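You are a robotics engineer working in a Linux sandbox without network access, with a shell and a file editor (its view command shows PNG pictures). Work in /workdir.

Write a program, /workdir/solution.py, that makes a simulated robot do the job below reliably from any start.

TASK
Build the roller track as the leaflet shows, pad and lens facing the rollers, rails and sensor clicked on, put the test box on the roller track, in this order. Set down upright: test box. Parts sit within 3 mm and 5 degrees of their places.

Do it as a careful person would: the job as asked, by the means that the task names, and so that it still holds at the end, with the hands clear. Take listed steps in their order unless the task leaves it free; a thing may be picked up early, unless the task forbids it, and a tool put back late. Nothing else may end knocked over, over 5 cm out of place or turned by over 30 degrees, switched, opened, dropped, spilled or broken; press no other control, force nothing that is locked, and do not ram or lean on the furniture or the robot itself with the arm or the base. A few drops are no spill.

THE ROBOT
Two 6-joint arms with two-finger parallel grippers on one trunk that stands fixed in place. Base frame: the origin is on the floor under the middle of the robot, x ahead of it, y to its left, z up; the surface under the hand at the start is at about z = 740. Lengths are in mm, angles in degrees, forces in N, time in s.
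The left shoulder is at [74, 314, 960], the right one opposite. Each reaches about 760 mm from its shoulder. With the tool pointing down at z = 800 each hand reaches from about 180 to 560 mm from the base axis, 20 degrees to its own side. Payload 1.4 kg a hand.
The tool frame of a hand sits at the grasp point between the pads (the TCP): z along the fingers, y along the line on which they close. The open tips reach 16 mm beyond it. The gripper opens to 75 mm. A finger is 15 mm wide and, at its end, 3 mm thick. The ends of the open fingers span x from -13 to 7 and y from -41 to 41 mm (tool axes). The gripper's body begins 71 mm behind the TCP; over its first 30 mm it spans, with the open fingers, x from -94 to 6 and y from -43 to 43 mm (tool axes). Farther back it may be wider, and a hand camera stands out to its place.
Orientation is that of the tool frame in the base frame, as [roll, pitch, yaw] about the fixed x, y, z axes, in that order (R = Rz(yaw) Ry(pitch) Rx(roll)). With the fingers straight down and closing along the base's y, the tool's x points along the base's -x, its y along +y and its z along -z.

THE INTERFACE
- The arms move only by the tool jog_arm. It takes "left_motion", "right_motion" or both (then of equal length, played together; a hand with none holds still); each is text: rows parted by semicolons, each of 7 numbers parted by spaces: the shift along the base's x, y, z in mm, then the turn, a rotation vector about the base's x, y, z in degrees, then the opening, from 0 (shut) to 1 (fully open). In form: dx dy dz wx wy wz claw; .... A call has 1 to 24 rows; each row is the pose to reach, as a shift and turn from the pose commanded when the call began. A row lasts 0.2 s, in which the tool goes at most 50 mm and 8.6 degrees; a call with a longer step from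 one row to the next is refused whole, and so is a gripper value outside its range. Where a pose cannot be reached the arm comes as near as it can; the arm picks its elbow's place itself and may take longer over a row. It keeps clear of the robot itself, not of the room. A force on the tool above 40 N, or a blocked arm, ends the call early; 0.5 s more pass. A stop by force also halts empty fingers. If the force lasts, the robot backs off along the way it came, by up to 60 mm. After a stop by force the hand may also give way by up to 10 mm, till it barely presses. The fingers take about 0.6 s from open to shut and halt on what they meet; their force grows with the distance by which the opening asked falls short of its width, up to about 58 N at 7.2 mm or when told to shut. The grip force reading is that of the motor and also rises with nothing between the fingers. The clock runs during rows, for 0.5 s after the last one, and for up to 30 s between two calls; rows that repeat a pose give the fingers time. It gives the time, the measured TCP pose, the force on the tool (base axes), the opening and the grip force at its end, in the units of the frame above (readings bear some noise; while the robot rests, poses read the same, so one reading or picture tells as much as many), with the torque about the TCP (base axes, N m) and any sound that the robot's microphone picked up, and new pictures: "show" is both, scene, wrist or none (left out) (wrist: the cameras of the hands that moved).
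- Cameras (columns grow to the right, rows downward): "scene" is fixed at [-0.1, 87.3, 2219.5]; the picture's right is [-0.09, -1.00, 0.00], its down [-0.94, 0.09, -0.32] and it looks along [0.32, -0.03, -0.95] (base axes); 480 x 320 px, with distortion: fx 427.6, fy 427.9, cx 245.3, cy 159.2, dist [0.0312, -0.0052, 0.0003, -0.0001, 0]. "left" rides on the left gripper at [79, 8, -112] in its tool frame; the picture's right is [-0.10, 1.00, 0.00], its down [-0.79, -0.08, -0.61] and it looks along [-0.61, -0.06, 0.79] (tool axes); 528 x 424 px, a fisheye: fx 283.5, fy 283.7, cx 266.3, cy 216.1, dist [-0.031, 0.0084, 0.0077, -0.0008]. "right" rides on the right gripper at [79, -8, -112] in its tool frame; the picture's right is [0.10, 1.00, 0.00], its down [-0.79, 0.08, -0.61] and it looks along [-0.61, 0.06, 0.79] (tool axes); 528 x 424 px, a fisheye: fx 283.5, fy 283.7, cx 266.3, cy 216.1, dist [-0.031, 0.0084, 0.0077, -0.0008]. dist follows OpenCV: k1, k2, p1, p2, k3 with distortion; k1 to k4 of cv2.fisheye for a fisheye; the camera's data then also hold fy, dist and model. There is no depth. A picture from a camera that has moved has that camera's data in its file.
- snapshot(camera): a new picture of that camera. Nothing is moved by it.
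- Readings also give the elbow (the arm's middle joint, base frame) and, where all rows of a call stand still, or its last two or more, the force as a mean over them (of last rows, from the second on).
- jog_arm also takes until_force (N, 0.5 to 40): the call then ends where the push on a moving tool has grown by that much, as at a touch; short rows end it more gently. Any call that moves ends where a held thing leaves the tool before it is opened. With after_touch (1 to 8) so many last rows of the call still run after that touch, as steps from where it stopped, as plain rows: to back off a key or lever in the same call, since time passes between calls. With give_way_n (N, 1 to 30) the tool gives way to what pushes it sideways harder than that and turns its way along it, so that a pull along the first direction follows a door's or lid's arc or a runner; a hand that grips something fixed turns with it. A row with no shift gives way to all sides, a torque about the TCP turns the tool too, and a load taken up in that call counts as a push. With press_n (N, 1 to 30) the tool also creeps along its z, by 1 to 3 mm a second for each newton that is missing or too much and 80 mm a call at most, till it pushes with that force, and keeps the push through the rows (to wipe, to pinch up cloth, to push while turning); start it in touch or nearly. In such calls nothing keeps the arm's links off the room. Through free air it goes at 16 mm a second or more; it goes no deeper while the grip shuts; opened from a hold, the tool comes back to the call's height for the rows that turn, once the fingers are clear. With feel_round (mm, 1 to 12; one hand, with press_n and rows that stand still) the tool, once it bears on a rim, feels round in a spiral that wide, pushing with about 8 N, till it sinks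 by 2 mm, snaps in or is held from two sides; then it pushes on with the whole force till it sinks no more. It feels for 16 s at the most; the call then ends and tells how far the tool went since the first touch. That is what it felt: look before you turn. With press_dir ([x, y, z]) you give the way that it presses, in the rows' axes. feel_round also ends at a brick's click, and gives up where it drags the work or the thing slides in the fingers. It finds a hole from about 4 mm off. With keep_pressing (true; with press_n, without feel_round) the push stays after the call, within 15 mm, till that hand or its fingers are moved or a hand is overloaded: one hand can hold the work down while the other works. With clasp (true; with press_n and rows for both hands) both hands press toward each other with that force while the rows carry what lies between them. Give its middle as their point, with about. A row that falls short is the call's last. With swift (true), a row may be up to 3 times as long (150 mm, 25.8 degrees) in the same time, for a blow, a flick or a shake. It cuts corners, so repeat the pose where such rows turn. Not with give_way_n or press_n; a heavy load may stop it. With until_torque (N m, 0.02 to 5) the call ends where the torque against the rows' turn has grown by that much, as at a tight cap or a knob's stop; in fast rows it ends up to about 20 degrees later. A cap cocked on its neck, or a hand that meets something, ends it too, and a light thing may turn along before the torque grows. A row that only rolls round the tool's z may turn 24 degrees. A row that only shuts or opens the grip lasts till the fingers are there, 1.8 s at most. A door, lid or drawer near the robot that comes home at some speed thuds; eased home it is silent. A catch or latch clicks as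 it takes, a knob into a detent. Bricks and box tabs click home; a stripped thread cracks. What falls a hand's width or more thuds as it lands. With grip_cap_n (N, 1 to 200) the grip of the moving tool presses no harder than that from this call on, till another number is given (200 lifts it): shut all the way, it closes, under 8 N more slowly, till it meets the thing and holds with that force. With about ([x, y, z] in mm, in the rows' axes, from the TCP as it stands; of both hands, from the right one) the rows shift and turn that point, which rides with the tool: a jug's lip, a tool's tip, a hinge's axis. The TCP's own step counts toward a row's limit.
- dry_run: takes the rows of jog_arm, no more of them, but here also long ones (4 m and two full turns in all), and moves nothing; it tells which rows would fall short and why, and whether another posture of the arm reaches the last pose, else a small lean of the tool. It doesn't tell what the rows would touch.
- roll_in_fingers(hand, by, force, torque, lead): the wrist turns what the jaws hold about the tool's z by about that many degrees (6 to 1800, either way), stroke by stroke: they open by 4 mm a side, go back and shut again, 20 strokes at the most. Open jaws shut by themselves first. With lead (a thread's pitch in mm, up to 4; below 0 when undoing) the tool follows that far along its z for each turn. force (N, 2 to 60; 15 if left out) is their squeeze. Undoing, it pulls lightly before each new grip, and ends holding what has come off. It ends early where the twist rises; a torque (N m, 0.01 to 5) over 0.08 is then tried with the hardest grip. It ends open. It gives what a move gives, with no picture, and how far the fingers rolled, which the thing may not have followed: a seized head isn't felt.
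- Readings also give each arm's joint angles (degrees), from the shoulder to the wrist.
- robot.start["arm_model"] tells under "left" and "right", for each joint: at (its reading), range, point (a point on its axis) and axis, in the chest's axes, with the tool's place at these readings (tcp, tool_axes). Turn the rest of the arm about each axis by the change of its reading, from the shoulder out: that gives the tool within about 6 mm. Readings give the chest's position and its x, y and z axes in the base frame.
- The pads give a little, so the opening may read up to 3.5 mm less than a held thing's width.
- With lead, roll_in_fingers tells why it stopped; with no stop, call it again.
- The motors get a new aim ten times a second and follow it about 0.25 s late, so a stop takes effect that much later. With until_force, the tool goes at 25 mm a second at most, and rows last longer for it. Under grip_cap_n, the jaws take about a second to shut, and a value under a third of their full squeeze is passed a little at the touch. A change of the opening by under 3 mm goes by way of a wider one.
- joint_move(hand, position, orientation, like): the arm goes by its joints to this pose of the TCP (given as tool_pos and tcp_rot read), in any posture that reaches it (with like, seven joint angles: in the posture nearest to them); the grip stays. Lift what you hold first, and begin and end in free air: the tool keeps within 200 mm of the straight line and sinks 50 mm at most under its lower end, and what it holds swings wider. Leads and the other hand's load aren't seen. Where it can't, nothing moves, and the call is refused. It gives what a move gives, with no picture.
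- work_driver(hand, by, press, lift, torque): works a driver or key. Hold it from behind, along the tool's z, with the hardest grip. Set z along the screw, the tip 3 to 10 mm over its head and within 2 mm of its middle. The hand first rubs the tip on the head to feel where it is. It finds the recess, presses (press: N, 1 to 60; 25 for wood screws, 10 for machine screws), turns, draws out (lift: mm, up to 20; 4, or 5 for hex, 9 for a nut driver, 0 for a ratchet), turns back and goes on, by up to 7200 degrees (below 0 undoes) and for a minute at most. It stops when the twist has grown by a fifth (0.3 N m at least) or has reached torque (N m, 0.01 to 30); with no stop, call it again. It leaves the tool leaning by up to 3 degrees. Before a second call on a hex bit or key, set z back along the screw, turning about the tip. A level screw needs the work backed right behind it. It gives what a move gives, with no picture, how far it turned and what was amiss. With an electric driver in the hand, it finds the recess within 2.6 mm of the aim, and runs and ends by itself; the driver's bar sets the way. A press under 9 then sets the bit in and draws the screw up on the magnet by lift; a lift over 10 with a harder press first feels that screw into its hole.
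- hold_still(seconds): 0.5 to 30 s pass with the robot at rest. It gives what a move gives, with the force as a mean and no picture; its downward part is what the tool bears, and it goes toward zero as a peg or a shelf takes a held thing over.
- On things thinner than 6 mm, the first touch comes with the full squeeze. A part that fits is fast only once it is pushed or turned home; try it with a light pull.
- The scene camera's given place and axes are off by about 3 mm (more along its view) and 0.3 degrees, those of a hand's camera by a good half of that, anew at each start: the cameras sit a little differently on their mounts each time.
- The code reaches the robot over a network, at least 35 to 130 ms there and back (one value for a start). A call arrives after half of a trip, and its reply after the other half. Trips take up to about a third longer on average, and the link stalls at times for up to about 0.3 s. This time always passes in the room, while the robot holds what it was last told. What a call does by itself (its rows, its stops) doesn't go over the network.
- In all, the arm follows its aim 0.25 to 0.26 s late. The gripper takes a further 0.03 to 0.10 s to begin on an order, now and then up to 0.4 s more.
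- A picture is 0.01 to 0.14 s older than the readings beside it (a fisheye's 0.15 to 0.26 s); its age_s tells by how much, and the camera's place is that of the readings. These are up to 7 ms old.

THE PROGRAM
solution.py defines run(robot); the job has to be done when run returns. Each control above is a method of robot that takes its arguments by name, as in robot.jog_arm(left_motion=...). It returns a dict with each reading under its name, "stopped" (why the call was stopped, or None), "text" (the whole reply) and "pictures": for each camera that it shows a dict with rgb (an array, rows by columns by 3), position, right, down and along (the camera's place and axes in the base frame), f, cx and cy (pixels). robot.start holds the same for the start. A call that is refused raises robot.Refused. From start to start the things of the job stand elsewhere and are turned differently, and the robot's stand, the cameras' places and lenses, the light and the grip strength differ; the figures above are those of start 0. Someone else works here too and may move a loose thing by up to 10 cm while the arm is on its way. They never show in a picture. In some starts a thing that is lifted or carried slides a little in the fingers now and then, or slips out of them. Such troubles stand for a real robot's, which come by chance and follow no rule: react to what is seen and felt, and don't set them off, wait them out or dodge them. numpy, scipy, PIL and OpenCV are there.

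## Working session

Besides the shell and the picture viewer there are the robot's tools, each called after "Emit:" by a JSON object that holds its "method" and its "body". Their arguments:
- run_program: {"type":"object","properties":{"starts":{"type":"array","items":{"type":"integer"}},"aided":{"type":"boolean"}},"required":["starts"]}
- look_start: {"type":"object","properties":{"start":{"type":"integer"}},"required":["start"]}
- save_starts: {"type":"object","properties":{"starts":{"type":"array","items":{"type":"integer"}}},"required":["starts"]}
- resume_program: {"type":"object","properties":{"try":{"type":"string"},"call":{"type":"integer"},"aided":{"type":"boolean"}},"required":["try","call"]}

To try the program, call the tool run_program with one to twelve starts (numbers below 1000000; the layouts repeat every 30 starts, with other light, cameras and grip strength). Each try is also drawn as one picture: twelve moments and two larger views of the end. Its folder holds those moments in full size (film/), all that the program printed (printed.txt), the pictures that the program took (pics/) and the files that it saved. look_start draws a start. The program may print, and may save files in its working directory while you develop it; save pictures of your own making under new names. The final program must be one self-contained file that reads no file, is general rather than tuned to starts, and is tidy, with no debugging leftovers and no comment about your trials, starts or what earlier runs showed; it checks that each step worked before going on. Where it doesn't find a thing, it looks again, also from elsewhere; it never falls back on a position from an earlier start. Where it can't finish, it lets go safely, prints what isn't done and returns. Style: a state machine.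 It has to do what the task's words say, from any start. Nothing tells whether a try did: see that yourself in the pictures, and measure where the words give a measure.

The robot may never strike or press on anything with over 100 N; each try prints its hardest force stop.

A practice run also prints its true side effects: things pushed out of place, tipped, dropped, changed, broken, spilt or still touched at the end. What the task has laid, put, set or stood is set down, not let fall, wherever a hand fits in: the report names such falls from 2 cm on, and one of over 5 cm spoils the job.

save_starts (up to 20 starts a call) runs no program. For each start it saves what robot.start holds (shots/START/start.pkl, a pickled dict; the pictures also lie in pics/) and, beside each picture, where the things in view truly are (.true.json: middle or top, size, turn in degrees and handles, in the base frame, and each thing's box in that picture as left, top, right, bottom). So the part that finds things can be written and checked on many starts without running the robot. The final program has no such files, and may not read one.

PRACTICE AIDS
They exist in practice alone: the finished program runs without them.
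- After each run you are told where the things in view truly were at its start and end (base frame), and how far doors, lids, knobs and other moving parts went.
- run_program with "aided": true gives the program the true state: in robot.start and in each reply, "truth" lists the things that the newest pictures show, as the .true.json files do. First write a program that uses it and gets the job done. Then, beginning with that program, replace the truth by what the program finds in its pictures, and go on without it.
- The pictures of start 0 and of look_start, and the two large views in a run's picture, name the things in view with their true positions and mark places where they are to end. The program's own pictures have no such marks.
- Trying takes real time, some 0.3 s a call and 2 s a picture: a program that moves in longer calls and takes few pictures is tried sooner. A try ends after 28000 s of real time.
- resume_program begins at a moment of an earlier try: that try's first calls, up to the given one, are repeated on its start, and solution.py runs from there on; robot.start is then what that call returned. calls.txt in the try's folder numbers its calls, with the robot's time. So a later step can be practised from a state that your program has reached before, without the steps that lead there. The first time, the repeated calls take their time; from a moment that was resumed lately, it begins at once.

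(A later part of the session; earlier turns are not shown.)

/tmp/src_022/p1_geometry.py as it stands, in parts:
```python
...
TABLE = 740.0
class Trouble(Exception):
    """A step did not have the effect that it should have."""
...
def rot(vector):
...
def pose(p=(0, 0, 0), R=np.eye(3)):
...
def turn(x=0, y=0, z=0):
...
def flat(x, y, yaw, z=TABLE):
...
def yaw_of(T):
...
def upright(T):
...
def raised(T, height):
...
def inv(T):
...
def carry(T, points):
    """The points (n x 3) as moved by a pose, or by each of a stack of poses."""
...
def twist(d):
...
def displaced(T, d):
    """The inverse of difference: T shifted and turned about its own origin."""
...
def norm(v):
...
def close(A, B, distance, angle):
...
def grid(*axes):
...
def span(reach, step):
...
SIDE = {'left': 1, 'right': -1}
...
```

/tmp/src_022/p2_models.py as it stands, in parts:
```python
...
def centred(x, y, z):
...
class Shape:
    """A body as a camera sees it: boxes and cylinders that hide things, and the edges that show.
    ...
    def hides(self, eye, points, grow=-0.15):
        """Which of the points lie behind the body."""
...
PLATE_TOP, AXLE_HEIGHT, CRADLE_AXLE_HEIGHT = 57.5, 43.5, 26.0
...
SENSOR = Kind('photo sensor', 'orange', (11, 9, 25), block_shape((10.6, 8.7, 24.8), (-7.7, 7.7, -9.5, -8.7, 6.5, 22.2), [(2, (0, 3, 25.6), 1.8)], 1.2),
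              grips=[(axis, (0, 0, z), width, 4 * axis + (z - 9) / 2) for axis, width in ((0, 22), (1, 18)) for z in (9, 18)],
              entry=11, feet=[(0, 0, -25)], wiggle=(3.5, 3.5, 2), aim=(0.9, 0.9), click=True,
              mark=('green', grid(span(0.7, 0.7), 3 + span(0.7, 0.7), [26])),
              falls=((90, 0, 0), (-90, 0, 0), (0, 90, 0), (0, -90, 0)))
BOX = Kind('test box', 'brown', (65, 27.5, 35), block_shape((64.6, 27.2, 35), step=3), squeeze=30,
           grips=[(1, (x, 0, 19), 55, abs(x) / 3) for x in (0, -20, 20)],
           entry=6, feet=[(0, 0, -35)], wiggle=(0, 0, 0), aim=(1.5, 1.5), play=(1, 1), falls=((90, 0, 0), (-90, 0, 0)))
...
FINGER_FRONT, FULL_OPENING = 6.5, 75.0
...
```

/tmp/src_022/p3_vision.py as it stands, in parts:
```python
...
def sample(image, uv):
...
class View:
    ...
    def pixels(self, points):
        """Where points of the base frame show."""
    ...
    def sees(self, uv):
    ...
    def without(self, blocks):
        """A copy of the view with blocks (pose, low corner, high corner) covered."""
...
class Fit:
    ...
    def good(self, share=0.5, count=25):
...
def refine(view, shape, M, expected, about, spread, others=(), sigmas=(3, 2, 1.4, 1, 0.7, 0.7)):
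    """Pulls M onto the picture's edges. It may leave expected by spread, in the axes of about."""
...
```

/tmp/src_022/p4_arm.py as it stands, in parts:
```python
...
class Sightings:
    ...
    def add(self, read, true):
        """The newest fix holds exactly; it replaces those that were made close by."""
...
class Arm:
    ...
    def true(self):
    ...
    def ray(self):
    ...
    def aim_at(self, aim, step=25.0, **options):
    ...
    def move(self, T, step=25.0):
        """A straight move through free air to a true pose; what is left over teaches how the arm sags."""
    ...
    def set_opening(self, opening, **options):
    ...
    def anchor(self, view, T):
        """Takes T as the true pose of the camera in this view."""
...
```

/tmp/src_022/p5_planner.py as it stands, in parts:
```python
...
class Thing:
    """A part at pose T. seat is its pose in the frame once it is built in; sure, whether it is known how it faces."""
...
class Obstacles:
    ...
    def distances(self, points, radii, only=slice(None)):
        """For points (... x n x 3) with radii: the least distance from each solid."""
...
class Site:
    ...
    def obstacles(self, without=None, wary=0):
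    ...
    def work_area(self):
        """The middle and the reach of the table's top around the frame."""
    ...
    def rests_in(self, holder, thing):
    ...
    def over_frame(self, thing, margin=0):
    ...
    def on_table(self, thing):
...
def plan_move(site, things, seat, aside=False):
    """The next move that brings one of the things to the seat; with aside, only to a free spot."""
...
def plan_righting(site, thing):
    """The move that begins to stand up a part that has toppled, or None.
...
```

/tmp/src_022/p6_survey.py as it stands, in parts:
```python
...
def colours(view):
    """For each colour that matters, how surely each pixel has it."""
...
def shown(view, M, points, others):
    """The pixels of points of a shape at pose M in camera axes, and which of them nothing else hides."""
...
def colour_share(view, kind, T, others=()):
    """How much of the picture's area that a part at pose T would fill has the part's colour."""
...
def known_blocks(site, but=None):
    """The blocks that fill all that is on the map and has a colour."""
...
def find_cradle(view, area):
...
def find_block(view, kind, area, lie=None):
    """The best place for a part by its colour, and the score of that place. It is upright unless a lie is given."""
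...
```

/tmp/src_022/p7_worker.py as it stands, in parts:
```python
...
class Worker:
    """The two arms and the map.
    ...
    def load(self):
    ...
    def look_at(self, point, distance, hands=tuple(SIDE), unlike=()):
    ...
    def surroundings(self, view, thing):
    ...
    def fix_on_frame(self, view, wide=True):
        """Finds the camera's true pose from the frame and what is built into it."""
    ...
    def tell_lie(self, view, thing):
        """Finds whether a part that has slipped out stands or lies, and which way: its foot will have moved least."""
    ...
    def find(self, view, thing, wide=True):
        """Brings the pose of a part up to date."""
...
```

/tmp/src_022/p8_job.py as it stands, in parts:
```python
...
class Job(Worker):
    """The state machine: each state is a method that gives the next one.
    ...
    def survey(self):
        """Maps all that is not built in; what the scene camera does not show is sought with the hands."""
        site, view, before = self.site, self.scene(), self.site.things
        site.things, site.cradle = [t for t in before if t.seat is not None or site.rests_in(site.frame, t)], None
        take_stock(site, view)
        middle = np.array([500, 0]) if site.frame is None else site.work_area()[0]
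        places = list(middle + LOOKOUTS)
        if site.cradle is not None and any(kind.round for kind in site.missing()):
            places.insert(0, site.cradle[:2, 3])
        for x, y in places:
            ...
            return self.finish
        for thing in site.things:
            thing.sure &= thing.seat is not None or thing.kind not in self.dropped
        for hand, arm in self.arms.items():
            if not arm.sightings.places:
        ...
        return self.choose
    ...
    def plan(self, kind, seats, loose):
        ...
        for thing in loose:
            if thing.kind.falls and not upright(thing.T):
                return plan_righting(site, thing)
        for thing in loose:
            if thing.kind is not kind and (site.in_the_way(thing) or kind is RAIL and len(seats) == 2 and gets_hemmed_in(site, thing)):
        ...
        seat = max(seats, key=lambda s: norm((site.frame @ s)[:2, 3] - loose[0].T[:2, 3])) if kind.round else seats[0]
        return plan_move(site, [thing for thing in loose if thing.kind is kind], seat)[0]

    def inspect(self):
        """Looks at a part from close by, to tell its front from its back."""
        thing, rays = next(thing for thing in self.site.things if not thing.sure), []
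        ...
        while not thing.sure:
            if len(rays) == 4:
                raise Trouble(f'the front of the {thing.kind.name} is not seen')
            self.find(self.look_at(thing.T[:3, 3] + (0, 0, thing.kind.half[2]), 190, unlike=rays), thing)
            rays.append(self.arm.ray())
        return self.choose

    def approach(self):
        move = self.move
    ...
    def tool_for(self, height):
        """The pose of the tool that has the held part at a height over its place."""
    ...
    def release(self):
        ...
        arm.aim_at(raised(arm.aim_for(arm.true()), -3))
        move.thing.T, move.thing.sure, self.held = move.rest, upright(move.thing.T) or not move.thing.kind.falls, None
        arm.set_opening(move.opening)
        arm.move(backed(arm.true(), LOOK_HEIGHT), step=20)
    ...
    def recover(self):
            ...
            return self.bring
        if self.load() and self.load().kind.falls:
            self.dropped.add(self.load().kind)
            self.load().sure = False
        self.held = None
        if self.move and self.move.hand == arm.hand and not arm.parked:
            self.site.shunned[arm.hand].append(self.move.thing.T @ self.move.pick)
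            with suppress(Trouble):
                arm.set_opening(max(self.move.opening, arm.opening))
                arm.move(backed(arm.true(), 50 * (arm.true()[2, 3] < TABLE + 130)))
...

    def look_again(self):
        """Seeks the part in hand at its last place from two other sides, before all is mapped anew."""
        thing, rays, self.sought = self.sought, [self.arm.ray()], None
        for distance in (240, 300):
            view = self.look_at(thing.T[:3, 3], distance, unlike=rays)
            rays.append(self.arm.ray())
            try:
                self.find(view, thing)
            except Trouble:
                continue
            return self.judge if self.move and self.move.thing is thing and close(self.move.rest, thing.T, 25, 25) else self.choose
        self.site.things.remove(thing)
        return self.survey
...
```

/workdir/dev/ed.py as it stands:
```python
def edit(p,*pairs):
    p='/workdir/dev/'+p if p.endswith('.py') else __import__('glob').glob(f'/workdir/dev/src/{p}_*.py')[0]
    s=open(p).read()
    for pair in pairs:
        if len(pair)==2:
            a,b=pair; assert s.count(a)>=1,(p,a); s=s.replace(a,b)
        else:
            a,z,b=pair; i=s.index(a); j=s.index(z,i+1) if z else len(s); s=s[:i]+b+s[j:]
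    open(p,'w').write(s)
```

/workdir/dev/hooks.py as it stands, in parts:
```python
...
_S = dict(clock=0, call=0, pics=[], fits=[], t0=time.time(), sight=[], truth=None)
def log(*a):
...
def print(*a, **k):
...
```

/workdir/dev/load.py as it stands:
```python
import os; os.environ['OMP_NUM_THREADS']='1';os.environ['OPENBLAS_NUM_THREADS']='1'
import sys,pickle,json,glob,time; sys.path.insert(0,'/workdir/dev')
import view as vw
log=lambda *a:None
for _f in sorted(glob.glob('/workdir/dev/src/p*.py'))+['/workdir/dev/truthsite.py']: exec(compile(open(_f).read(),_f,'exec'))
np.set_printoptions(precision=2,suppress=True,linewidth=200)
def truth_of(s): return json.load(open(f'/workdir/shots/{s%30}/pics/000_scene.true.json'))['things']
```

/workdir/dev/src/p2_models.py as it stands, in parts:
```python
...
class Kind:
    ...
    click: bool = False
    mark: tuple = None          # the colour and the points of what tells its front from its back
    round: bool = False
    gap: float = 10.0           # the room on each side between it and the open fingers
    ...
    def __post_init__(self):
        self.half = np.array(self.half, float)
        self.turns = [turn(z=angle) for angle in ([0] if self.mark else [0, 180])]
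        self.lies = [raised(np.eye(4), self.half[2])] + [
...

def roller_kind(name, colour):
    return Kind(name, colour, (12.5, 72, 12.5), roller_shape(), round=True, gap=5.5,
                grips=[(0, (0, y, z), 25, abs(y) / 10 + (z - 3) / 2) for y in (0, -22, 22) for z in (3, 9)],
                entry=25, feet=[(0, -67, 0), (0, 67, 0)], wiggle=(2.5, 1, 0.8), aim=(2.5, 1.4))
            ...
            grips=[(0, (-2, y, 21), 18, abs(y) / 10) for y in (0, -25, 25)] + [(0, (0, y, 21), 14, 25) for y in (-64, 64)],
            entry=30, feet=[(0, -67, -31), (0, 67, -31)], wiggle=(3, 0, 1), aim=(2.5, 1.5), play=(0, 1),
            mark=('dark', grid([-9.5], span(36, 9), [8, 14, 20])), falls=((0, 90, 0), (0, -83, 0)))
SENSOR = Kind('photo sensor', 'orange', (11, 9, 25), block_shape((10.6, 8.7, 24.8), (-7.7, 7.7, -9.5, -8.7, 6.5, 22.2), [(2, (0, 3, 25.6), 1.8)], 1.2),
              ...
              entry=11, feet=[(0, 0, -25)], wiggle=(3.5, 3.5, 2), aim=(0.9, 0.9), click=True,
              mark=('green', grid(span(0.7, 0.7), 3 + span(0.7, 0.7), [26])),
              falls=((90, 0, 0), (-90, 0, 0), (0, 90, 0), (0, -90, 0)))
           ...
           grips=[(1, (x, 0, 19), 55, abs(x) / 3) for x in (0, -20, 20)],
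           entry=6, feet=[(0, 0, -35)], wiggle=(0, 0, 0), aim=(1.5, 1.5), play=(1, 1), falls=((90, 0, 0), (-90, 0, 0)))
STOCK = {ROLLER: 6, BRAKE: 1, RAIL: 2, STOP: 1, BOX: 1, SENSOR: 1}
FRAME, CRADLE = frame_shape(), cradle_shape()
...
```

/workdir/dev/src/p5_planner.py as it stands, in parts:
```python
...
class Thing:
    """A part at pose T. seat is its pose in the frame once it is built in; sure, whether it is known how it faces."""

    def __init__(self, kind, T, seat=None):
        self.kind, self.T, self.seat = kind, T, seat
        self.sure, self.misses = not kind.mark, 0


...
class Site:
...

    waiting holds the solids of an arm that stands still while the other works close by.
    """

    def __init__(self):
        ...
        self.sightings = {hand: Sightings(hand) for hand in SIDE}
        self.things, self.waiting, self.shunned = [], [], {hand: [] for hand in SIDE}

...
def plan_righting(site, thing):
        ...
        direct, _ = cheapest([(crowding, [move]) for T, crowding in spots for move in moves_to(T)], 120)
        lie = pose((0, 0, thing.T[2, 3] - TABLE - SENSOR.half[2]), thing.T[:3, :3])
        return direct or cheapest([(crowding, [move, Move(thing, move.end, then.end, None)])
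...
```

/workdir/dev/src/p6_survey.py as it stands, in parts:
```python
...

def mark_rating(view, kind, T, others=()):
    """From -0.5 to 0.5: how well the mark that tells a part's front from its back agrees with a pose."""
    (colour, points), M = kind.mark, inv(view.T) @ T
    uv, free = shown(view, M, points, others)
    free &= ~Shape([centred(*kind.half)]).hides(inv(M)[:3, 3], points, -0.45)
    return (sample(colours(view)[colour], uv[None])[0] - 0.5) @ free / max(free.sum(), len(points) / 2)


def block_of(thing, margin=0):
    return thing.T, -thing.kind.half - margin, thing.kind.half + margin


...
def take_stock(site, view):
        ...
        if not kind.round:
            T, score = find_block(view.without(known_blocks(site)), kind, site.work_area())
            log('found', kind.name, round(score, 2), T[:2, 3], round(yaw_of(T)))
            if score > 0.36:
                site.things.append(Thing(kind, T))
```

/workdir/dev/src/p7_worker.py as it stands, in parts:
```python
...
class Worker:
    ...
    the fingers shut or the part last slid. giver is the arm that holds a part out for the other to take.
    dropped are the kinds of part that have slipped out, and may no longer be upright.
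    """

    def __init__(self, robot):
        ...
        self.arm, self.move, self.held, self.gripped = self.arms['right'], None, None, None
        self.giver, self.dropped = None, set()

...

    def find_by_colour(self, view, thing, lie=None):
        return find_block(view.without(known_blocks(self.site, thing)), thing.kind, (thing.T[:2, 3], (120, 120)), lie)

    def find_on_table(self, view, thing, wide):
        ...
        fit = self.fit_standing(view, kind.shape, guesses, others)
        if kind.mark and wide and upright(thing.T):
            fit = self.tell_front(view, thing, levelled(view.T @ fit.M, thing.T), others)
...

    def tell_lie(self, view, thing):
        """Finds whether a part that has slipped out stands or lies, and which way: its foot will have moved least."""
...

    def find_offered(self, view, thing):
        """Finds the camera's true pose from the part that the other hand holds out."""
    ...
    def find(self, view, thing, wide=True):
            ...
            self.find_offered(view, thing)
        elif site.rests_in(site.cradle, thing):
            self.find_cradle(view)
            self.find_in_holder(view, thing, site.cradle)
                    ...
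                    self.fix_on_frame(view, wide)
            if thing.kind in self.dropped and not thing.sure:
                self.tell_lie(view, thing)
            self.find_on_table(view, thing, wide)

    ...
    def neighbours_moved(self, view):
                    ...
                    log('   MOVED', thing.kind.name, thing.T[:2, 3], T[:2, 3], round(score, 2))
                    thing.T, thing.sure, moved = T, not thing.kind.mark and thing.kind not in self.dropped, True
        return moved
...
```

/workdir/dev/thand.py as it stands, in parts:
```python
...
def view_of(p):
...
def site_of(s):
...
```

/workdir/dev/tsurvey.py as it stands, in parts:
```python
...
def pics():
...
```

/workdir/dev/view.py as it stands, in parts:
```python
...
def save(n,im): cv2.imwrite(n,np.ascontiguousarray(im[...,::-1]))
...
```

```bash
cd /workdir/dev; python3 - <<'E'
from ed import edit
edit('p2',
("    mark: tuple = None          # the colour and the points of what tells its front from its back\n",
 "    front: bool = False         # whether it matters which way it faces\n    marks: tuple = ()           # (colour, points) of what tells its front from its back, or its top from its foot\n"),
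("([0] if self.mark else [0, 180])","([0] if self.front else [0, 180])"),
("""play=(0, 1),
            mark=('dark', grid([-9.5], span(36, 9), [8, 14, 20])), falls""","""play=(0, 1),
            front=True, marks=[('dark', grid([-9.5], span(36, 9), [8, 14, 20]))], falls"""),
("              mark=('green', grid(span(0.7, 0.7), 3 + span(0.7, 0.7), [26])),","              front=True, marks=[('green', grid(span(0.7, 0.7), 3 + span(0.7, 0.7), [26]))],"),
("play=(1, 1), falls=((90, 0, 0), (-90, 0, 0)))","play=(1, 1),\n           marks=[('ink', grid(span(36, 3), [y], [5, 7, 9, 11])) for y in (-27.5, 27.5)], falls=((90, 0, 0), (-90, 0, 0)))"),
("""

def roller_kind(""","""
    def nearest_lie(self, T):
        return max(self.lies, key=lambda lie: lie[2, :3] @ T[2, :3])


def roller_kind("""))
edit('p5',
('''    """A part at pose T. seat is its pose in the frame once it is built in; sure, whether it is known how it faces."""

    def __init__(self, kind, T, seat=None):
        self.kind, self.T, self.seat = kind, T, seat
        self.sure, self.misses = not kind.mark, 0
''','''    """A part at pose T. seat is its pose in the frame once it is built in.

    sure tells whether it is known how it faces; fallen, that it may have come to rest anyhow near T.
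    """

    def __init__(self, kind, T, seat=None):
        self.kind, self.T, self.seat = kind, T, seat
        self.sure, self.fallen, self.misses = not kind.front, False, 0

    def doubt(self):
        if self.kind.falls:
            self.sure, self.fallen = False, True
'''),
("        self.things, self.waiting, self.shunned = [], [], {hand: [] for hand in SIDE}","        self.things, self.waiting, self.dropped, self.shunned = [], [], set(), {hand: [] for hand in SIDE}"),
("    waiting holds the solids of an arm that stands still while the other works close by.\n","    waiting holds the solids of an arm that stands still while the other works close by.\n    dropped are the kinds of part that have slipped out, and may no longer be upright.\n"),
("lie = pose((0, 0, thing.T[2, 3] - TABLE - SENSOR.half[2]), thing.T[:3, :3])","lie = raised(SENSOR.nearest_lie(thing.T), -SENSOR.half[2])"))
edit('p6',
("def mark_rating","def block_of",'''def mark_rating(view, kind, T, others=()):
    """From -0.5 to 0.5 for each mark in sight: how well it agrees with a pose."""
    M, rating = inv(view.T) @ T, 0
    for colour, points in kind.marks:
        uv, free = shown(view, M, points, others)
        free &= ~Shape([centred(*kind.half)]).hides(inv(M)[:3, 3], points, -0.45)
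        rating += (sample(colours(view)[colour], uv[None])[0] - 0.5) @ free / max(free.sum(), len(points) / 2)
    return rating


'''),
("""            T, score = find_block(view.without(known_blocks(site)), kind, site.work_area())
            log('found', kind.name, round(score, 2), T[:2, 3], round(yaw_of(T)))
            if score > 0.36:
                site.things.append(Thing(kind, T))
""","""            rest, dropped = view.without(known_blocks(site)), kind in site.dropped
            T, score = max((find_block(rest, kind, site.work_area(), lie) for lie in kind.lies[:None if dropped else 1]),
                           key=lambda found: found[1])
            log('found', kind.name, round(score, 2), T[:2, 3], round(yaw_of(T)))
            if score > (0.28 if dropped else 0.36):
                site.things.append(Thing(kind, T))
                if dropped:
                    site.things[-1].doubt()


def cast_about(view, kind, centre, obstacles):
    \"\"\"Rough poses, with their scores, of a part that has come to rest anyhow near a point.

    Random poses are bred toward those that cover the patch of the part's colour and just touch what is under them.
    \"\"\"
    random, every = np.random.default_rng(0), slice(None, None, len(kind.skin) // 130)
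    skin, normals = np.clip(kind.skin * (1 + 1.5 / kind.half), -kind.half, kind.half)[every], kind.normals[every]
    hull = np.vstack([grid(*np.outer(kind.half, (-1, 1))), skin[::4]])
    image = cv2.GaussianBlur((colours(view)[kind.colour].astype(np.float32) - 0.4) * view.free, (0, 0), 1.2)
    near = obstacles.distances(centre[None], 0) < 130 + kind.half.max()
    usual_area = np.abs(normals[:, 2]).sum() / 2 / norm(view.T[:3, 3] - centre) ** 2

    def scores(T):
        points = carry(T, skin)
        rays, uv = view.T[:3, 3] - points, view.pixels(points)
        areas = np.maximum((rays @ T[:, :3, :3] * normals).sum(-1), 0) / norm(rays) ** 3
        cover = (sample(image, uv) * view.sees(uv) * areas).sum(-1) / usual_area
        gap = obstacles.distances(carry(T, hull), 0, near).min(-1)
        return cover - 0.02 * np.maximum(np.abs(gap) - 3, 0) - 0.1 * np.minimum(10 * (1 - np.abs(T[:, 2, :3]).max(-1)) ** 0.5, 1)

    herd = []
    for lie, height in product(kind.lies[::2], (0, PLATE_TOP)):
        places = np.c_[centre[:2] + random.uniform(-130, 130, (2500, 2)), np.full(2500, TABLE + height)]
        T = pose(places, rot(random.uniform(0, 360, (2500, 1)) * (0, 0, 1))) @ lie
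        herd += list(T[np.argsort(-scores(T))[:5]])
    herd, reach = np.array(herd), np.r_[12, 12, 12, np.minimum(800 / np.sqrt(kind.half @ kind.half - kind.half ** 2), 30)]
    for size in np.geomspace(1.2, 0.04, 30):
        steps = size * reach * random.normal(size=(40, 6)) * (random.random((40, 6)) < 0.6)
        young = herd[:, None] @ twist(np.vstack([np.zeros(6), steps]))
        rated = scores(young.reshape(-1, 4, 4)).reshape(len(herd), -1)
        herd = young[np.arange(len(herd)), rated.argmax(1)]
    return sorted(zip(rated.max(1), herd), key=lambda found: -found[0])


def rested(kind, T):
    \"\"\"A pose, put exactly on the table if the part nearly stands or lies on it.\"\"\"
    lie = kind.nearest_lie(T)
    level = flat(*T[:2, 3], yaw_of(T @ inv(lie))) @ lie
    return level if abs(T[2, 3] - level[2, 3]) < 10 and np.abs(T[2, :3] - level[2, :3]) @ kind.half < 8 else T
"""))
edit('p7',
("    dropped are the kinds of part that have slipped out, and may no longer be upright.\n",""),
("        self.giver, self.dropped = None, set()","        self.giver = None"),
("thing, lie=None):\n        return find_block(view.without(known_blocks(self.site, thing)), thing.kind, (thing.T[:2, 3], (120, 120)), lie)","thing):\n        return find_block(view.without(known_blocks(self.site, thing)), thing.kind, (thing.T[:2, 3], (120, 120)))"),
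("if kind.mark and wide and upright(thing.T):","if kind.front and wide and upright(thing.T):"),
("    def tell_lie","    def find_offered",'''    def find_fallen(self, view, thing):
        """Finds how a part that has slipped out has come to rest. Where the picture leaves a choice, its foot has moved least."""
        site, kind, others, options, tried = self.site, thing.kind, self.surroundings(view, thing), [], []
        foot = grid([-1, 1], [-1, 1], [-1]) * kind.half
        flips = [turn(z=a) @ turn(x=b) for a, b in grid(range(0, 360, 90 if kind is SENSOR else 180), (0, 180))]
        rough = cast_about(view.without(known_blocks(site, thing)), kind, np.r_[thing.T[:2, 3], TABLE + 30], site.obstacles(thing))
        for (score, found), flip in product(rough[:12], flips):
            T = rested(kind, found @ flip)
            if score < 0.6 * rough[0][0] or T[2, 2] < -0.7 or any(close(T, other, 4, 4) for other in tried):
                continue
            tried.append(T)
            M = inv(view.T) @ T
            fit = refine(view, kind.shape, M, M, M, (5, 5, 5, 3, 3, 3), others)
            T = view.T @ fit.M
            if fit.good(0.5, 20) and colour_share(view, kind, T, others) > 0.45:
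                moved = norm((carry(T, foot) - carry(thing.T, foot))[:, :2]).mean()
                options.append((fit.share + score / rough[0][0] / 2 + mark_rating(view, kind, T, others) / 2 - min(moved, 40) / 400, fit.M))
                log('   lie', T[:3, 2], T[:3, 3], '%.2f %.2f %.2f %.2f' % (fit.share, score, mark_rating(view, kind, T, others), options[-1][0]))
        if not options:
            raise Trouble(f'the {kind.name} is not where it fell')
        best, M = max(options, key=lambda option: option[0])
        thing.T = rested(kind, view.T @ M)
        self.arm.anchor(view, thing.T @ inv(M))
        axis = 0 if kind.front and upright(thing.T) else 2
        thing.sure = not (kind.marks and any(rating > best - 0.15 and other[:3, axis] @ M[:3, axis] < 0.5 for rating, other in options))
        thing.fallen = not thing.sure

'''),
("""        elif site.rests_in(site.cradle, thing):
            self.find_cradle(view)""","""        elif thing.fallen:
            with suppress(Trouble):
                self.fix_on_frame(view)
            self.find_fallen(view, thing)
        elif site.rests_in(site.cradle, thing):
            self.find_cradle(view)"""),
("""            if thing.kind in self.dropped and not thing.sure:
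                self.tell_lie(view, thing)
""",""),
("not thing.kind.mark and thing.kind not in self.dropped, True","not thing.kind.front, True"))
edit('p8',
("""        for thing in site.things:
            thing.sure &= thing.seat is not None or thing.kind not in self.dropped
""",""),
("""            if thing.kind.falls and not upright(thing.T):
                return plan_righting(site, thing)
""","""            move = thing.kind.falls and not upright(thing.T) and plan_righting(site, thing)
            if move:
                return move
"""),
("""        return plan_move(site, [thing for thing in loose if thing.kind is kind], seat)[0]
""","""        things = [thing for thing in loose if thing.kind is kind]
        return plan_move(site, [thing for thing in things if site.over_frame(thing) and not site.on_table(thing) and not kind.round] or things, seat)[0]
"""),
('''"""Looks at a part from close by, to tell its front from its back."""''','''"""Looks at a part from close by, to tell its front from its back, or how it has fallen."""'''),
("""            if len(rays) == 4:
                raise Trouble(f'the front of the {thing.kind.name} is not seen')
            self.find(self.look_at(thing.T[:3, 3] + (0, 0, thing.kind.half[2]), 190, unlike=rays), thing)
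            rays.append(self.arm.ray())
""","""            if len(rays) == 4:
                raise Trouble(f'the front of the {thing.kind.name} is not seen')
            self.find(self.look_at(thing.T[:3, 3] + (0, 0, thing.kind.half[2]), 190 + 50 * thing.fallen, unlike=rays), thing)
            rays.append(self.arm.ray())
            if len(rays) == 4 and not upright(thing.T):
                thing.sure, thing.fallen = True, False
"""),
("""        move.thing.T, move.thing.sure, self.held = move.rest, upright(move.thing.T) or not move.thing.kind.falls, None
""","""        if not upright(move.thing.T):
            move.thing.doubt()
        move.thing.T, self.held = move.rest, None
"""),
("""        if self.load() and self.load().kind.falls:
            self.dropped.add(self.load().kind)
            self.load().sure = False
        self.held = None
        if self.move and self.move.hand == arm.hand and not arm.parked:
            self.site.shunned[arm.hand].append(self.move.thing.T @ self.move.pick)
""","""        if self.move and self.move.hand == arm.hand and not arm.parked:
            self.site.shunned[arm.hand].append(self.move.thing.T @ self.move.pick)
            self.lose_load()
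"""),
("""    def look_again(self):""","""    def lose_load(self):
        thing, held, self.held = self.load(), self.held, None
        if thing and thing.kind.falls:
            thing.T = self.arm.true() @ held
            thing.T[2, 3] = min(thing.T[2, 3], TABLE + thing.kind.half[2] + PLATE_TOP * self.site.over_frame(thing))
            thing.doubt()
            self.site.dropped.add(thing.kind)

    def look_again(self):"""),
("""        for distance in (240, 300):
            view = self.look_at(thing.T[:3, 3], distance, unlike=rays)
            rays.append(self.arm.ray())
            try:
                self.find(view, thing)
            except Trouble:
                continue
            return self.judge if self.move and self.move.thing is thing and close(self.move.rest, thing.T, 25, 25) else self.choose
""","""        for distance in (240, 300, 240):
            view = self.look_at(thing.T[:3, 3], distance, unlike=rays)
            rays.append(self.arm.ray())
            try:
                self.find(view, thing)
            except Trouble:
                if len(rays) > 2:
                    thing.doubt()
                continue
            return self.judge if self.move and self.move.thing is thing and close(self.move.rest, thing.T, 25, 25) else self.choose
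"""),
("from two other sides","from other sides"))
E
grep -n -B2 -A22 'def recover' src/p8_job.py | head -60
```

```text
376-        return self.choose
377-
378:    def recover(self):
379-        arm = self.arm
380-        if self.load() and self.gripping():
381-            self.attempts += 1
382-            arm.move(raised(arm.true(), 45 * (arm.true()[2, 3] < TABLE + 170)), 8)
383-            if not upright(self.move.rest):
384-                self.move.place = self.move.rest = self.move.start.T @ self.move.pick @ inv(self.move.grasp)
385-            elif self.attempts % 3 == 0 or self.troubles >= PATIENCE:
386-                self.move.thing.misses += 1
387-                self.site.shunned[arm.hand].append(self.move.place @ self.move.grasp)
388-                self.move = plan_ending(self.site, self.move, self.held) or self.move
389-            return self.bring
390-        if self.move and self.move.hand == arm.hand and not arm.parked:
391-            self.site.shunned[arm.hand].append(self.move.thing.T @ self.move.pick)
392-            self.lose_load()
393-            with suppress(Trouble):
394-                arm.set_opening(max(self.move.opening, arm.opening))
395-                arm.move(backed(arm.true(), 50 * (arm.true()[2, 3] < TABLE + 130)))
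396-        if self.giver:
397-            return self.reach_over
398-        return self.finish if self.troubles >= PATIENCE else self.look_again if self.sought else self.survey
399-
400-    def lose_load(self):
```

```bash
cd /workdir/dev; python3 - <<'E'
from ed import edit
edit('p8',
("        self.troubles = self.attempts = 0\n","        self.troubles, self.attempts, self.pressed = 0, 0, False\n"),
("        self.arm.claw = move.opening / FULL_OPENING\n        planned","        self.arm.claw, self.arm.clicked, self.pressed = move.opening / FULL_OPENING, False, False\n        planned"),
("        arm.aim_at(aim)\n        arm.move(raised(tool, 30))","        self.pressed = True\n        arm.aim_at(aim)\n        arm.move(raised(tool, 30))"),
("        if placed or kind.click and self.arm.clicked:\n","        if (self.arms[move.hand].clicked or placed and self.pressed) if kind.click else placed:\n"))
E
cat > drop.py <<'E'


# practice scenario: let each part go once near its seat
_align = Job.align
def _align2(self):
    m = self.move; t = m.thing
    if _S['start'] < 30000 or t.kind.round or m.seat is None or getattr(t, 'let', False): return _align(self)
    t.let = True; rnd = np.random.default_rng(_S['start'] * 7 + len([x for x in self.site.things if x.seat is not None]))
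    T = self.tool_for(t.kind.entry + 25); off = rnd.normal(size=2) * 22
    A = displaced(T, (*off, 0, 0, 0, rnd.normal() * 6)); log('DROP', t.kind.name, off)
    self.arm.move(A, 20); self.arm.claw = (m.width + 7) / 75
    self.arm.aim_at(pose((*(-off * 0.7), 0)) @ self.arm.aim, 8); self.arm.set_opening(m.width + 14); self.arm.move(raised(self.arm.true(), 20))
    self.arm.opening = 0 if t.kind is BOX else self.arm.opening
    raise Trouble('dropped ' + t.kind.name)
_align2.__name__ = 'align'
Job.align = _align2
E
cat > tfall.py <<'E'
# tfall.py run:pic ... : find_fallen offline against truth
import load
from thand import *
if os.environ.get('V'): load.log=print
class A:
    mount=None
    def anchor(s,v,T): v.T=T
def test(r,i,p,name=None,prior=None):
    s=p['state']; site=site_of(s); v=view_of(p); w=Worker.__new__(Worker); w.site=site; w.arm=A(); w.arm.mount=p['mount']; w.held=None; w.move=None
    th=site.things[s['target']] if name is None else min((t for t in site.things if t.kind.name==name),key=lambda t:norm(t.T[:2,3]-prior[:2]))
    v.T=p.get('T0',p['T'])
    if prior is not None: th.T=flat(*prior[:2],yaw_of(th.T),th.T[2,3])
    with suppress(Trouble): w.fix_on_frame(v)
    fr=[o for o in truth_of(int(r.split('_')[1])) if o['name']=='roller track'][0]; F=flat(*fr['top'][:2],-90)@inv(site.frame)
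    t0=time.time()
    try: w.find_fallen(v,th)
    except Trouble as e: print(r,i,e); return
    T=F@th.T; o=min((o for o in p['truth'] if o['name']==th.kind.name),key=lambda o:norm(np.array(o['centre'])-T[:3,3]))
    print(r,i,th.kind.name,'err',np.round(T[:3,3]-o['centre'],1),'z',o['centre'][2],'tilt %.0f/%d'%(np.degrees(np.arccos(min(1,T[2,2]))),o['tilt']),'yaw %.0f/%d'%(np.degrees(np.arctan2(T[1,0],T[0,0])),o['yaw']),'up',T[:3,2],th.sure,'%.1fs'%(time.time()-t0),flush=True)
if __name__=='__main__':
  for a in sys.argv[1:]:
    r,*ii=a.split(':'); n,st=r.split('_'); P=pickle.load(open(f'/workdir/runs/{n}_start{st}/pics.pkl','rb'))
    for i in ii:
        if r=='022_89': test(r,i,P[int(i)],'guide rail',np.array([430,100]))
        else: test(r,i,P[int(i)])
E
python3 tfall.py 022_89:50:54 022_30044:7:8 022_30153:7:8 022_30098:7:8:11 022_30231:7:8 022_30139:7:8:9 022_30240:7:8 020_30199:7:8 020_30070:7:8 020_30044:7 020_30098:7 020_30134:7
```

```text
022_89 50 guide rail err [-21.9  16.2  27.2] z 809.0 tilt 117/0 yaw 89/-92 up [ 0.89  0.   -0.45] True 19.8s
022_89 54 guide rail err [1.1 8.1 7.1] z 809.0 tilt 5/0 yaw 87/-92 up [ 0.05 -0.06  1.  ] True 16.0s
022_30044 7 guide rail err [ -3.5 -26.   19.4] z 747.0 tilt 18/90 yaw 91/-90 up [ 0.3  -0.06  0.95] True 11.2s
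022_30044 8 guide rail err [ -0.6 -30.7   0. ] z 747.0 tilt 90/90 yaw 90/-90 up [1. 0. 0.] True 11.5s
022_30153 7 guide rail err [ 5.1  8.3 74.2] z 747.0 tilt 23/90 yaw 68/66 up [-0.23 -0.32  0.92] True 11.7s
022_30153 8 guide rail err [ 9.2  5.7 91.4] z 747.0 tilt 0/90 yaw 66/66 up [-0.01 -0.    1.  ] True 10.2s
022_30098 7 photo sensor err [-0.2  0.4 -0.4] z 751.0 tilt 90/90 yaw 131/139 up [ 0.66 -0.75  0.  ] True 9.0s
022_30098 8 photo sensor err [-1.   2.4 10. ] z 751.0 tilt 104/90 yaw 42/139 up [ 0.72 -0.65 -0.23] True 8.5s
022_30098 11 photo sensor err [  7.8 -15.1  -0.4] z 751.0 tilt 90/90 yaw 39/39 up [-0.77 -0.63  0.  ] False 9.7s
022_30231 7 photo sensor err [0.8 0.6 7.7] z 751.0 tilt 127/90 yaw -109/-123 up [ 0.53  0.6  -0.6 ] True 12.5s
022_30231 8 photo sensor err [ 0.2  1.6 -0.4] z 751.0 tilt 90/90 yaw 57/-123 up [-0.54 -0.84  0.  ] True 15.6s
022_30139 7 the test box is not where it fell
022_30139 8 test box err [-7.3 -7.1  8. ] z 767.0 tilt 0/90 yaw 22/22 up [0. 0. 1.] True 6.7s
022_30139 9 test box err [-0.   0.6  0.2] z 767.0 tilt 90/90 yaw 21/22 up [-0.36  0.93  0.  ] True 6.8s
022_30240 7 test box err [-23.   -3.2  37.8] z 767.0 tilt 12/90 yaw 20/-160 up [ 0.09 -0.19  0.98] False 6.3s
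022_30240 8 test box err [0.5 0.3 0.2] z 767.0 tilt 90/90 yaw -161/-160 up [ 0.33 -0.94  0.  ] True 6.3s
020_30199 7 end stop err [-6.3 -3.2 26.4] z 749.0 tilt 125/90 yaw -28/157 up [ 0.77 -0.27 -0.57] False 6.3s
020_30199 8 the end stop is not where it fell
020_30070 7 the end stop is not where it fell
020_30070 8 end stop err [-28.4  46.1  76.5] z 749.0 tilt 12/90 yaw 15/-164 up [-0.21 -0.02  0.98] True 7.4s
020_30044 7 guide rail err [ -3.9 -38.7   0. ] z 753.0 tilt 0/0 yaw -95/-95 up [0. 0. 1.] True 10.7s
020_30098 7 photo sensor err [-0.7 -0.2  0. ] z 765.0 tilt 0/0 yaw -39/-39 up [0. 0. 1.] True 8.7s
020_30134 7 test box err [ 4.9 -9.   0. ] z 775.0 tilt 0/0 yaw 68/69 up [0. 0. 1.] True 6.4s/workdir/dev/src/p6_survey.py:238: RuntimeWarning: invalid value encountered in sqrt
  return cover - 0.02 * np.maximum(np.abs(gap) - 3, 0) - 0.1 * np.minimum(10 * (1 - np.abs(T[:, 2, :3]).max(-1)) ** 0.5, 1)
```

```bash
cd /workdir/dev; cat > t10.py <<'E'
import tfall,load
from tfall import *
_c=load.cast_about
def c2(view,kind,centre,ob):
    r=_c(view,kind,centre,ob); print('centre',centre)
    for s,T in r[:8]: print('  %.2f'%s,T[:3,3],T[:3,2],T[:3,0],'gap %.1f'%ob.distances(carry(T,kind.skin),0).min())
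    im=np.dstack([colours(view)[kind.colour]*200*view.free+40*view.free]*3).astype('u1')
    for (s,T),c in zip(r[:3][::-1],((0,0,255),(0,255,0),(255,0,0))):
        for uv in view.pixels(carry(T,kind.shape.points)): cv2.circle(im,tuple(map(int,uv)),0,c,-1)
    ims.append(im[::-1,::-1]); return r
load.cast_about=c2; ims=[]
for a in sys.argv[1:]:
    r,i=a.split(':'); n,st=r.split('_'); P=pickle.load(open(f'/workdir/runs/{n}_start{st}/pics.pkl','rb'))
    test(r,i,P[int(i)],*(('guide rail',np.array([430,100])) if r=='022_89' else ()))
vw.save('/tmp/a.png',vw.grid(ims,3))
E
python3 t10.py 020_30070:7 022_30153:8 022_30044:7 022_30139:7 022_30240:7 022_89:50
```

```text
centre [ 470.1  -184.53  770.  ]
  1.58 [ 477.85 -214.4   797.36] [-0.11  0.37 -0.92] [0.94 0.35 0.03] gap 0.1
  1.53 [ 483.83 -209.91  790.72] [ 0.4   0.41 -0.82] [0.86 0.13 0.49] gap 1.0
  1.43 [ 482.7  -207.62  775.59] [-0.04  0.01 -1.  ] [ 0.95  0.3  -0.03] gap 2.9
  1.40 [ 485.08 -205.6   782.39] [ 0.54  0.03 -0.84] [0.8  0.28 0.53] gap 4.3
  1.38 [ 481.01 -192.53  782.41] [ 0.55 -0.03 -0.84] [0.8  0.3  0.52] gap 0.5
  1.38 [ 486.14 -202.22  772.17] [ 0.5   0.17 -0.85] [0.82 0.22 0.53] gap 1.6
  1.38 [ 481.07 -212.69  786.15] [ 0.01 -0.16 -0.99] [ 0.97  0.24 -0.03] gap 3.5
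  1.36 [ 481.73 -190.47  777.94] [ 0.55  0.02 -0.83] [0.8  0.28 0.54] gap -0.7
020_30070 7 the end stop is not where it fell
centre [210.38 -46.   770.  ]
  1.35 [218.46 -39.22 834.03] [ 0.02  0.   -1.  ] [-0.42 -0.91 -0.01] gap 4.1
  1.29 [197.54 -85.24 824.58] [ 0.04  0.19 -0.98] [-0.41 -0.89 -0.19] gap -0.9
  1.25 [191.74 -94.82 816.37] [ 0.15  0.1  -0.98] [-0.43 -0.89 -0.16] gap 0.3
  1.21 [214.27 -45.45 820.24] [ 0. -0. -1.] [ 0.42  0.91 -0.  ] gap -0.5
  1.15 [209.71 -54.24 814.92] [-0.25  0.06 -0.97] [ 0.41  0.91 -0.05] gap -3.8
  0.97 [202.16 -65.25 766.96] [ 0.34 -0.07 -0.94] [-0.42 -0.9  -0.09] gap 1.2
  0.96 [226.48 -13.45 773.1 ] [ 0.25 -0.23 -0.94] [-0.41 -0.91  0.11] gap 3.6
  0.94 [220.51 -24.48 767.86] [-0.47  0.14 -0.87] [ 0.41  0.91 -0.08] gap 3.3
022_30153 8 guide rail err [ 9.2  5.7 91.4] z 747.0 tilt 0/90 yaw 66/66 up [-0.01 -0.    1.  ] True 11.1s
centre [249.96 108.18 770.  ]
  1.03 [258.71  96.05 779.62] [ 0.49 -0.15 -0.86] [-0.02 -0.99  0.16] gap 4.4
  0.98 [260.34  78.75 771.28] [ 0.54 -0.09 -0.83] [-0.02 -1.    0.1 ] gap 4.5
  0.97 [262.57  86.18 759.95] [ 0.57  0.02 -0.82] [ 0.01 -1.   -0.02] gap 4.5
  0.93 [261.13  95.57 765.86] [-0.04 -0.07 -1.  ] [ 0.01 -1.    0.07] gap 3.2
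  0.84 [263.62 113.98 762.58] [ 0.49  0.06 -0.87] [-0.03  1.    0.05] gap 1.5
  nan [352.57   7.15 829.7 ] [0. 0. 1.] [-0.79  0.62  0.  ] gap 19.0
  nan [401.03 127.41 829.7 ] [0. 0. 1.] [0.93 0.36 0.  ] gap 5.6
  nan [342.63 130.24 829.7 ] [0. 0. 1.] [0.79 0.62 0.  ] gap 19.0
022_30044 7 guide rail err [ -3.5 -26.   19.4] z 747.0 tilt 18/90 yaw 91/-90 up [ 0.3  -0.06  0.95] True 11.0s
centre [ 350.05 -271.11  770.  ]
  1.42 [ 333.91 -248.01  780.51] [ 0.03  0.02 -1.  ] [0.92 0.38 0.03] gap 3.1
  1.39 [ 332.61 -248.97  782.99] [ 0.06 -0.18 -0.98] [-0.93 -0.37  0.01] gap 3.1
  0.82 [ 343.25 -234.58  770.85] [-0.37  0.93 -0.  ] [0.93 0.37 0.  ] gap 3.0
  0.79 [ 368.85 -241.1   801.93] [-0.2   0.41 -0.89] [ 0.95 -0.15 -0.28] gap 4.5
  0.52 [ 378.4  -242.49  819.37] [ 0.76 -0.19  0.63] [ 0.65  0.3  -0.7 ] gap 5.0
  0.46 [ 365.22 -239.75  794.51] [0.16 0.91 0.39] [-0.95  0.04  0.29] gap -0.5
  0.40 [ 390.42 -243.37  815.19] [0.05 1.   0.  ] [ 1.   -0.05 -0.  ] gap 3.6
  0.34 [ 406.59 -217.77  805.91] [0.43 0.33 0.84] [ 0.81  0.27 -0.52] gap 0.4
022_30139 7 the test box is not where it fell
centre [ 377.45 -331.29  770.  ]
  0.45 [ 405.25 -336.9   817.66] [-0.07 -0.79  0.61] [ 0.55 -0.54 -0.64] gap 4.6
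  0.13 [ 480.08 -249.57  777.97] [0. 0. 1.] [0.92 0.4  0.  ] gap 3.0
  nan [ 396.34 -262.99  779.25] [0. 0. 1.] [ 0.75 -0.66  0.  ] gap 4.3
  nan [ 476.09 -242.96  778.42] [0. 0. 1.] [0.98 0.18 0.  ] gap 3.4
  nan [ 478.78 -286.05  779.25] [0. 0. 1.] [ 0.97 -0.23  0.  ] gap 4.3
  nan [ 404.01 -256.27  779.25] [0. 0. 1.] [-0.77  0.63  0.  ] gap 4.3
  nan [ 443.75 -320.51  836.75] [0. 0. 1.] [-0.72  0.7   0.  ] gap -0.2
  1.34 [ 357.89 -305.75  783.08] [ 0.07  0.   -1.  ] [-0.94 -0.32 -0.07] gap 3.4
022_30240 7 test box err [-23.   -3.2  37.8] z 767.0 tilt 12/90 yaw 20/-160 up [ 0.09 -0.19  0.98] False 6.5s
centre [430. 100. 770.]
  1.09 [376.53  83.49 826.22] [ 0.87 -0.18 -0.45] [-0.14 -0.98  0.13] gap 4.3
  1.08 [377.47  82.78 825.21] [ 0.86 -0.21 -0.45] [-0.16 -0.98  0.15] gap 1.6
  1.01 [395.84  94.42 804.24] [ 1.   -0.02 -0.02] [-0.02 -1.   -0.01] gap -0.2
  1.00 [377.96 104.72 825.5 ] [ 0.9   0.12 -0.42] [ 0.07 -0.99 -0.13] gap 1.2
  1.00 [388.54  72.95 811.83] [ 0.94  0.1  -0.32] [ 0.07 -0.99 -0.11] gap -5.2
  0.99 [393.06  86.75 806.92] [ 0.95 -0.01 -0.3 ] [-0.02 -1.   -0.02] gap -1.1
  0.99 [396.28  86.92 804.1 ] [ 0.96 -0.04 -0.29] [-0.04 -1.   -0.  ] gap -1.6
  0.98 [385.83  32.64 813.75] [ 0.91  0.1  -0.4 ] [ 0.06 -0.99 -0.12] gap 0.5
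022_89 50 guide rail err [-21.9  16.2  27.2] z 809.0 tilt 117/0 yaw 89/-92 up [ 0.89  0.   -0.45] True 18.6s/workdir/dev/src/p6_survey.py:238: RuntimeWarning: invalid value encountered in sqrt
  return cover - 0.02 * np.maximum(np.abs(gap) - 3, 0) - 0.1 * np.minimum(10 * (1 - np.abs(T[:, 2, :3]).max(-1)) ** 0.5, 1)
```

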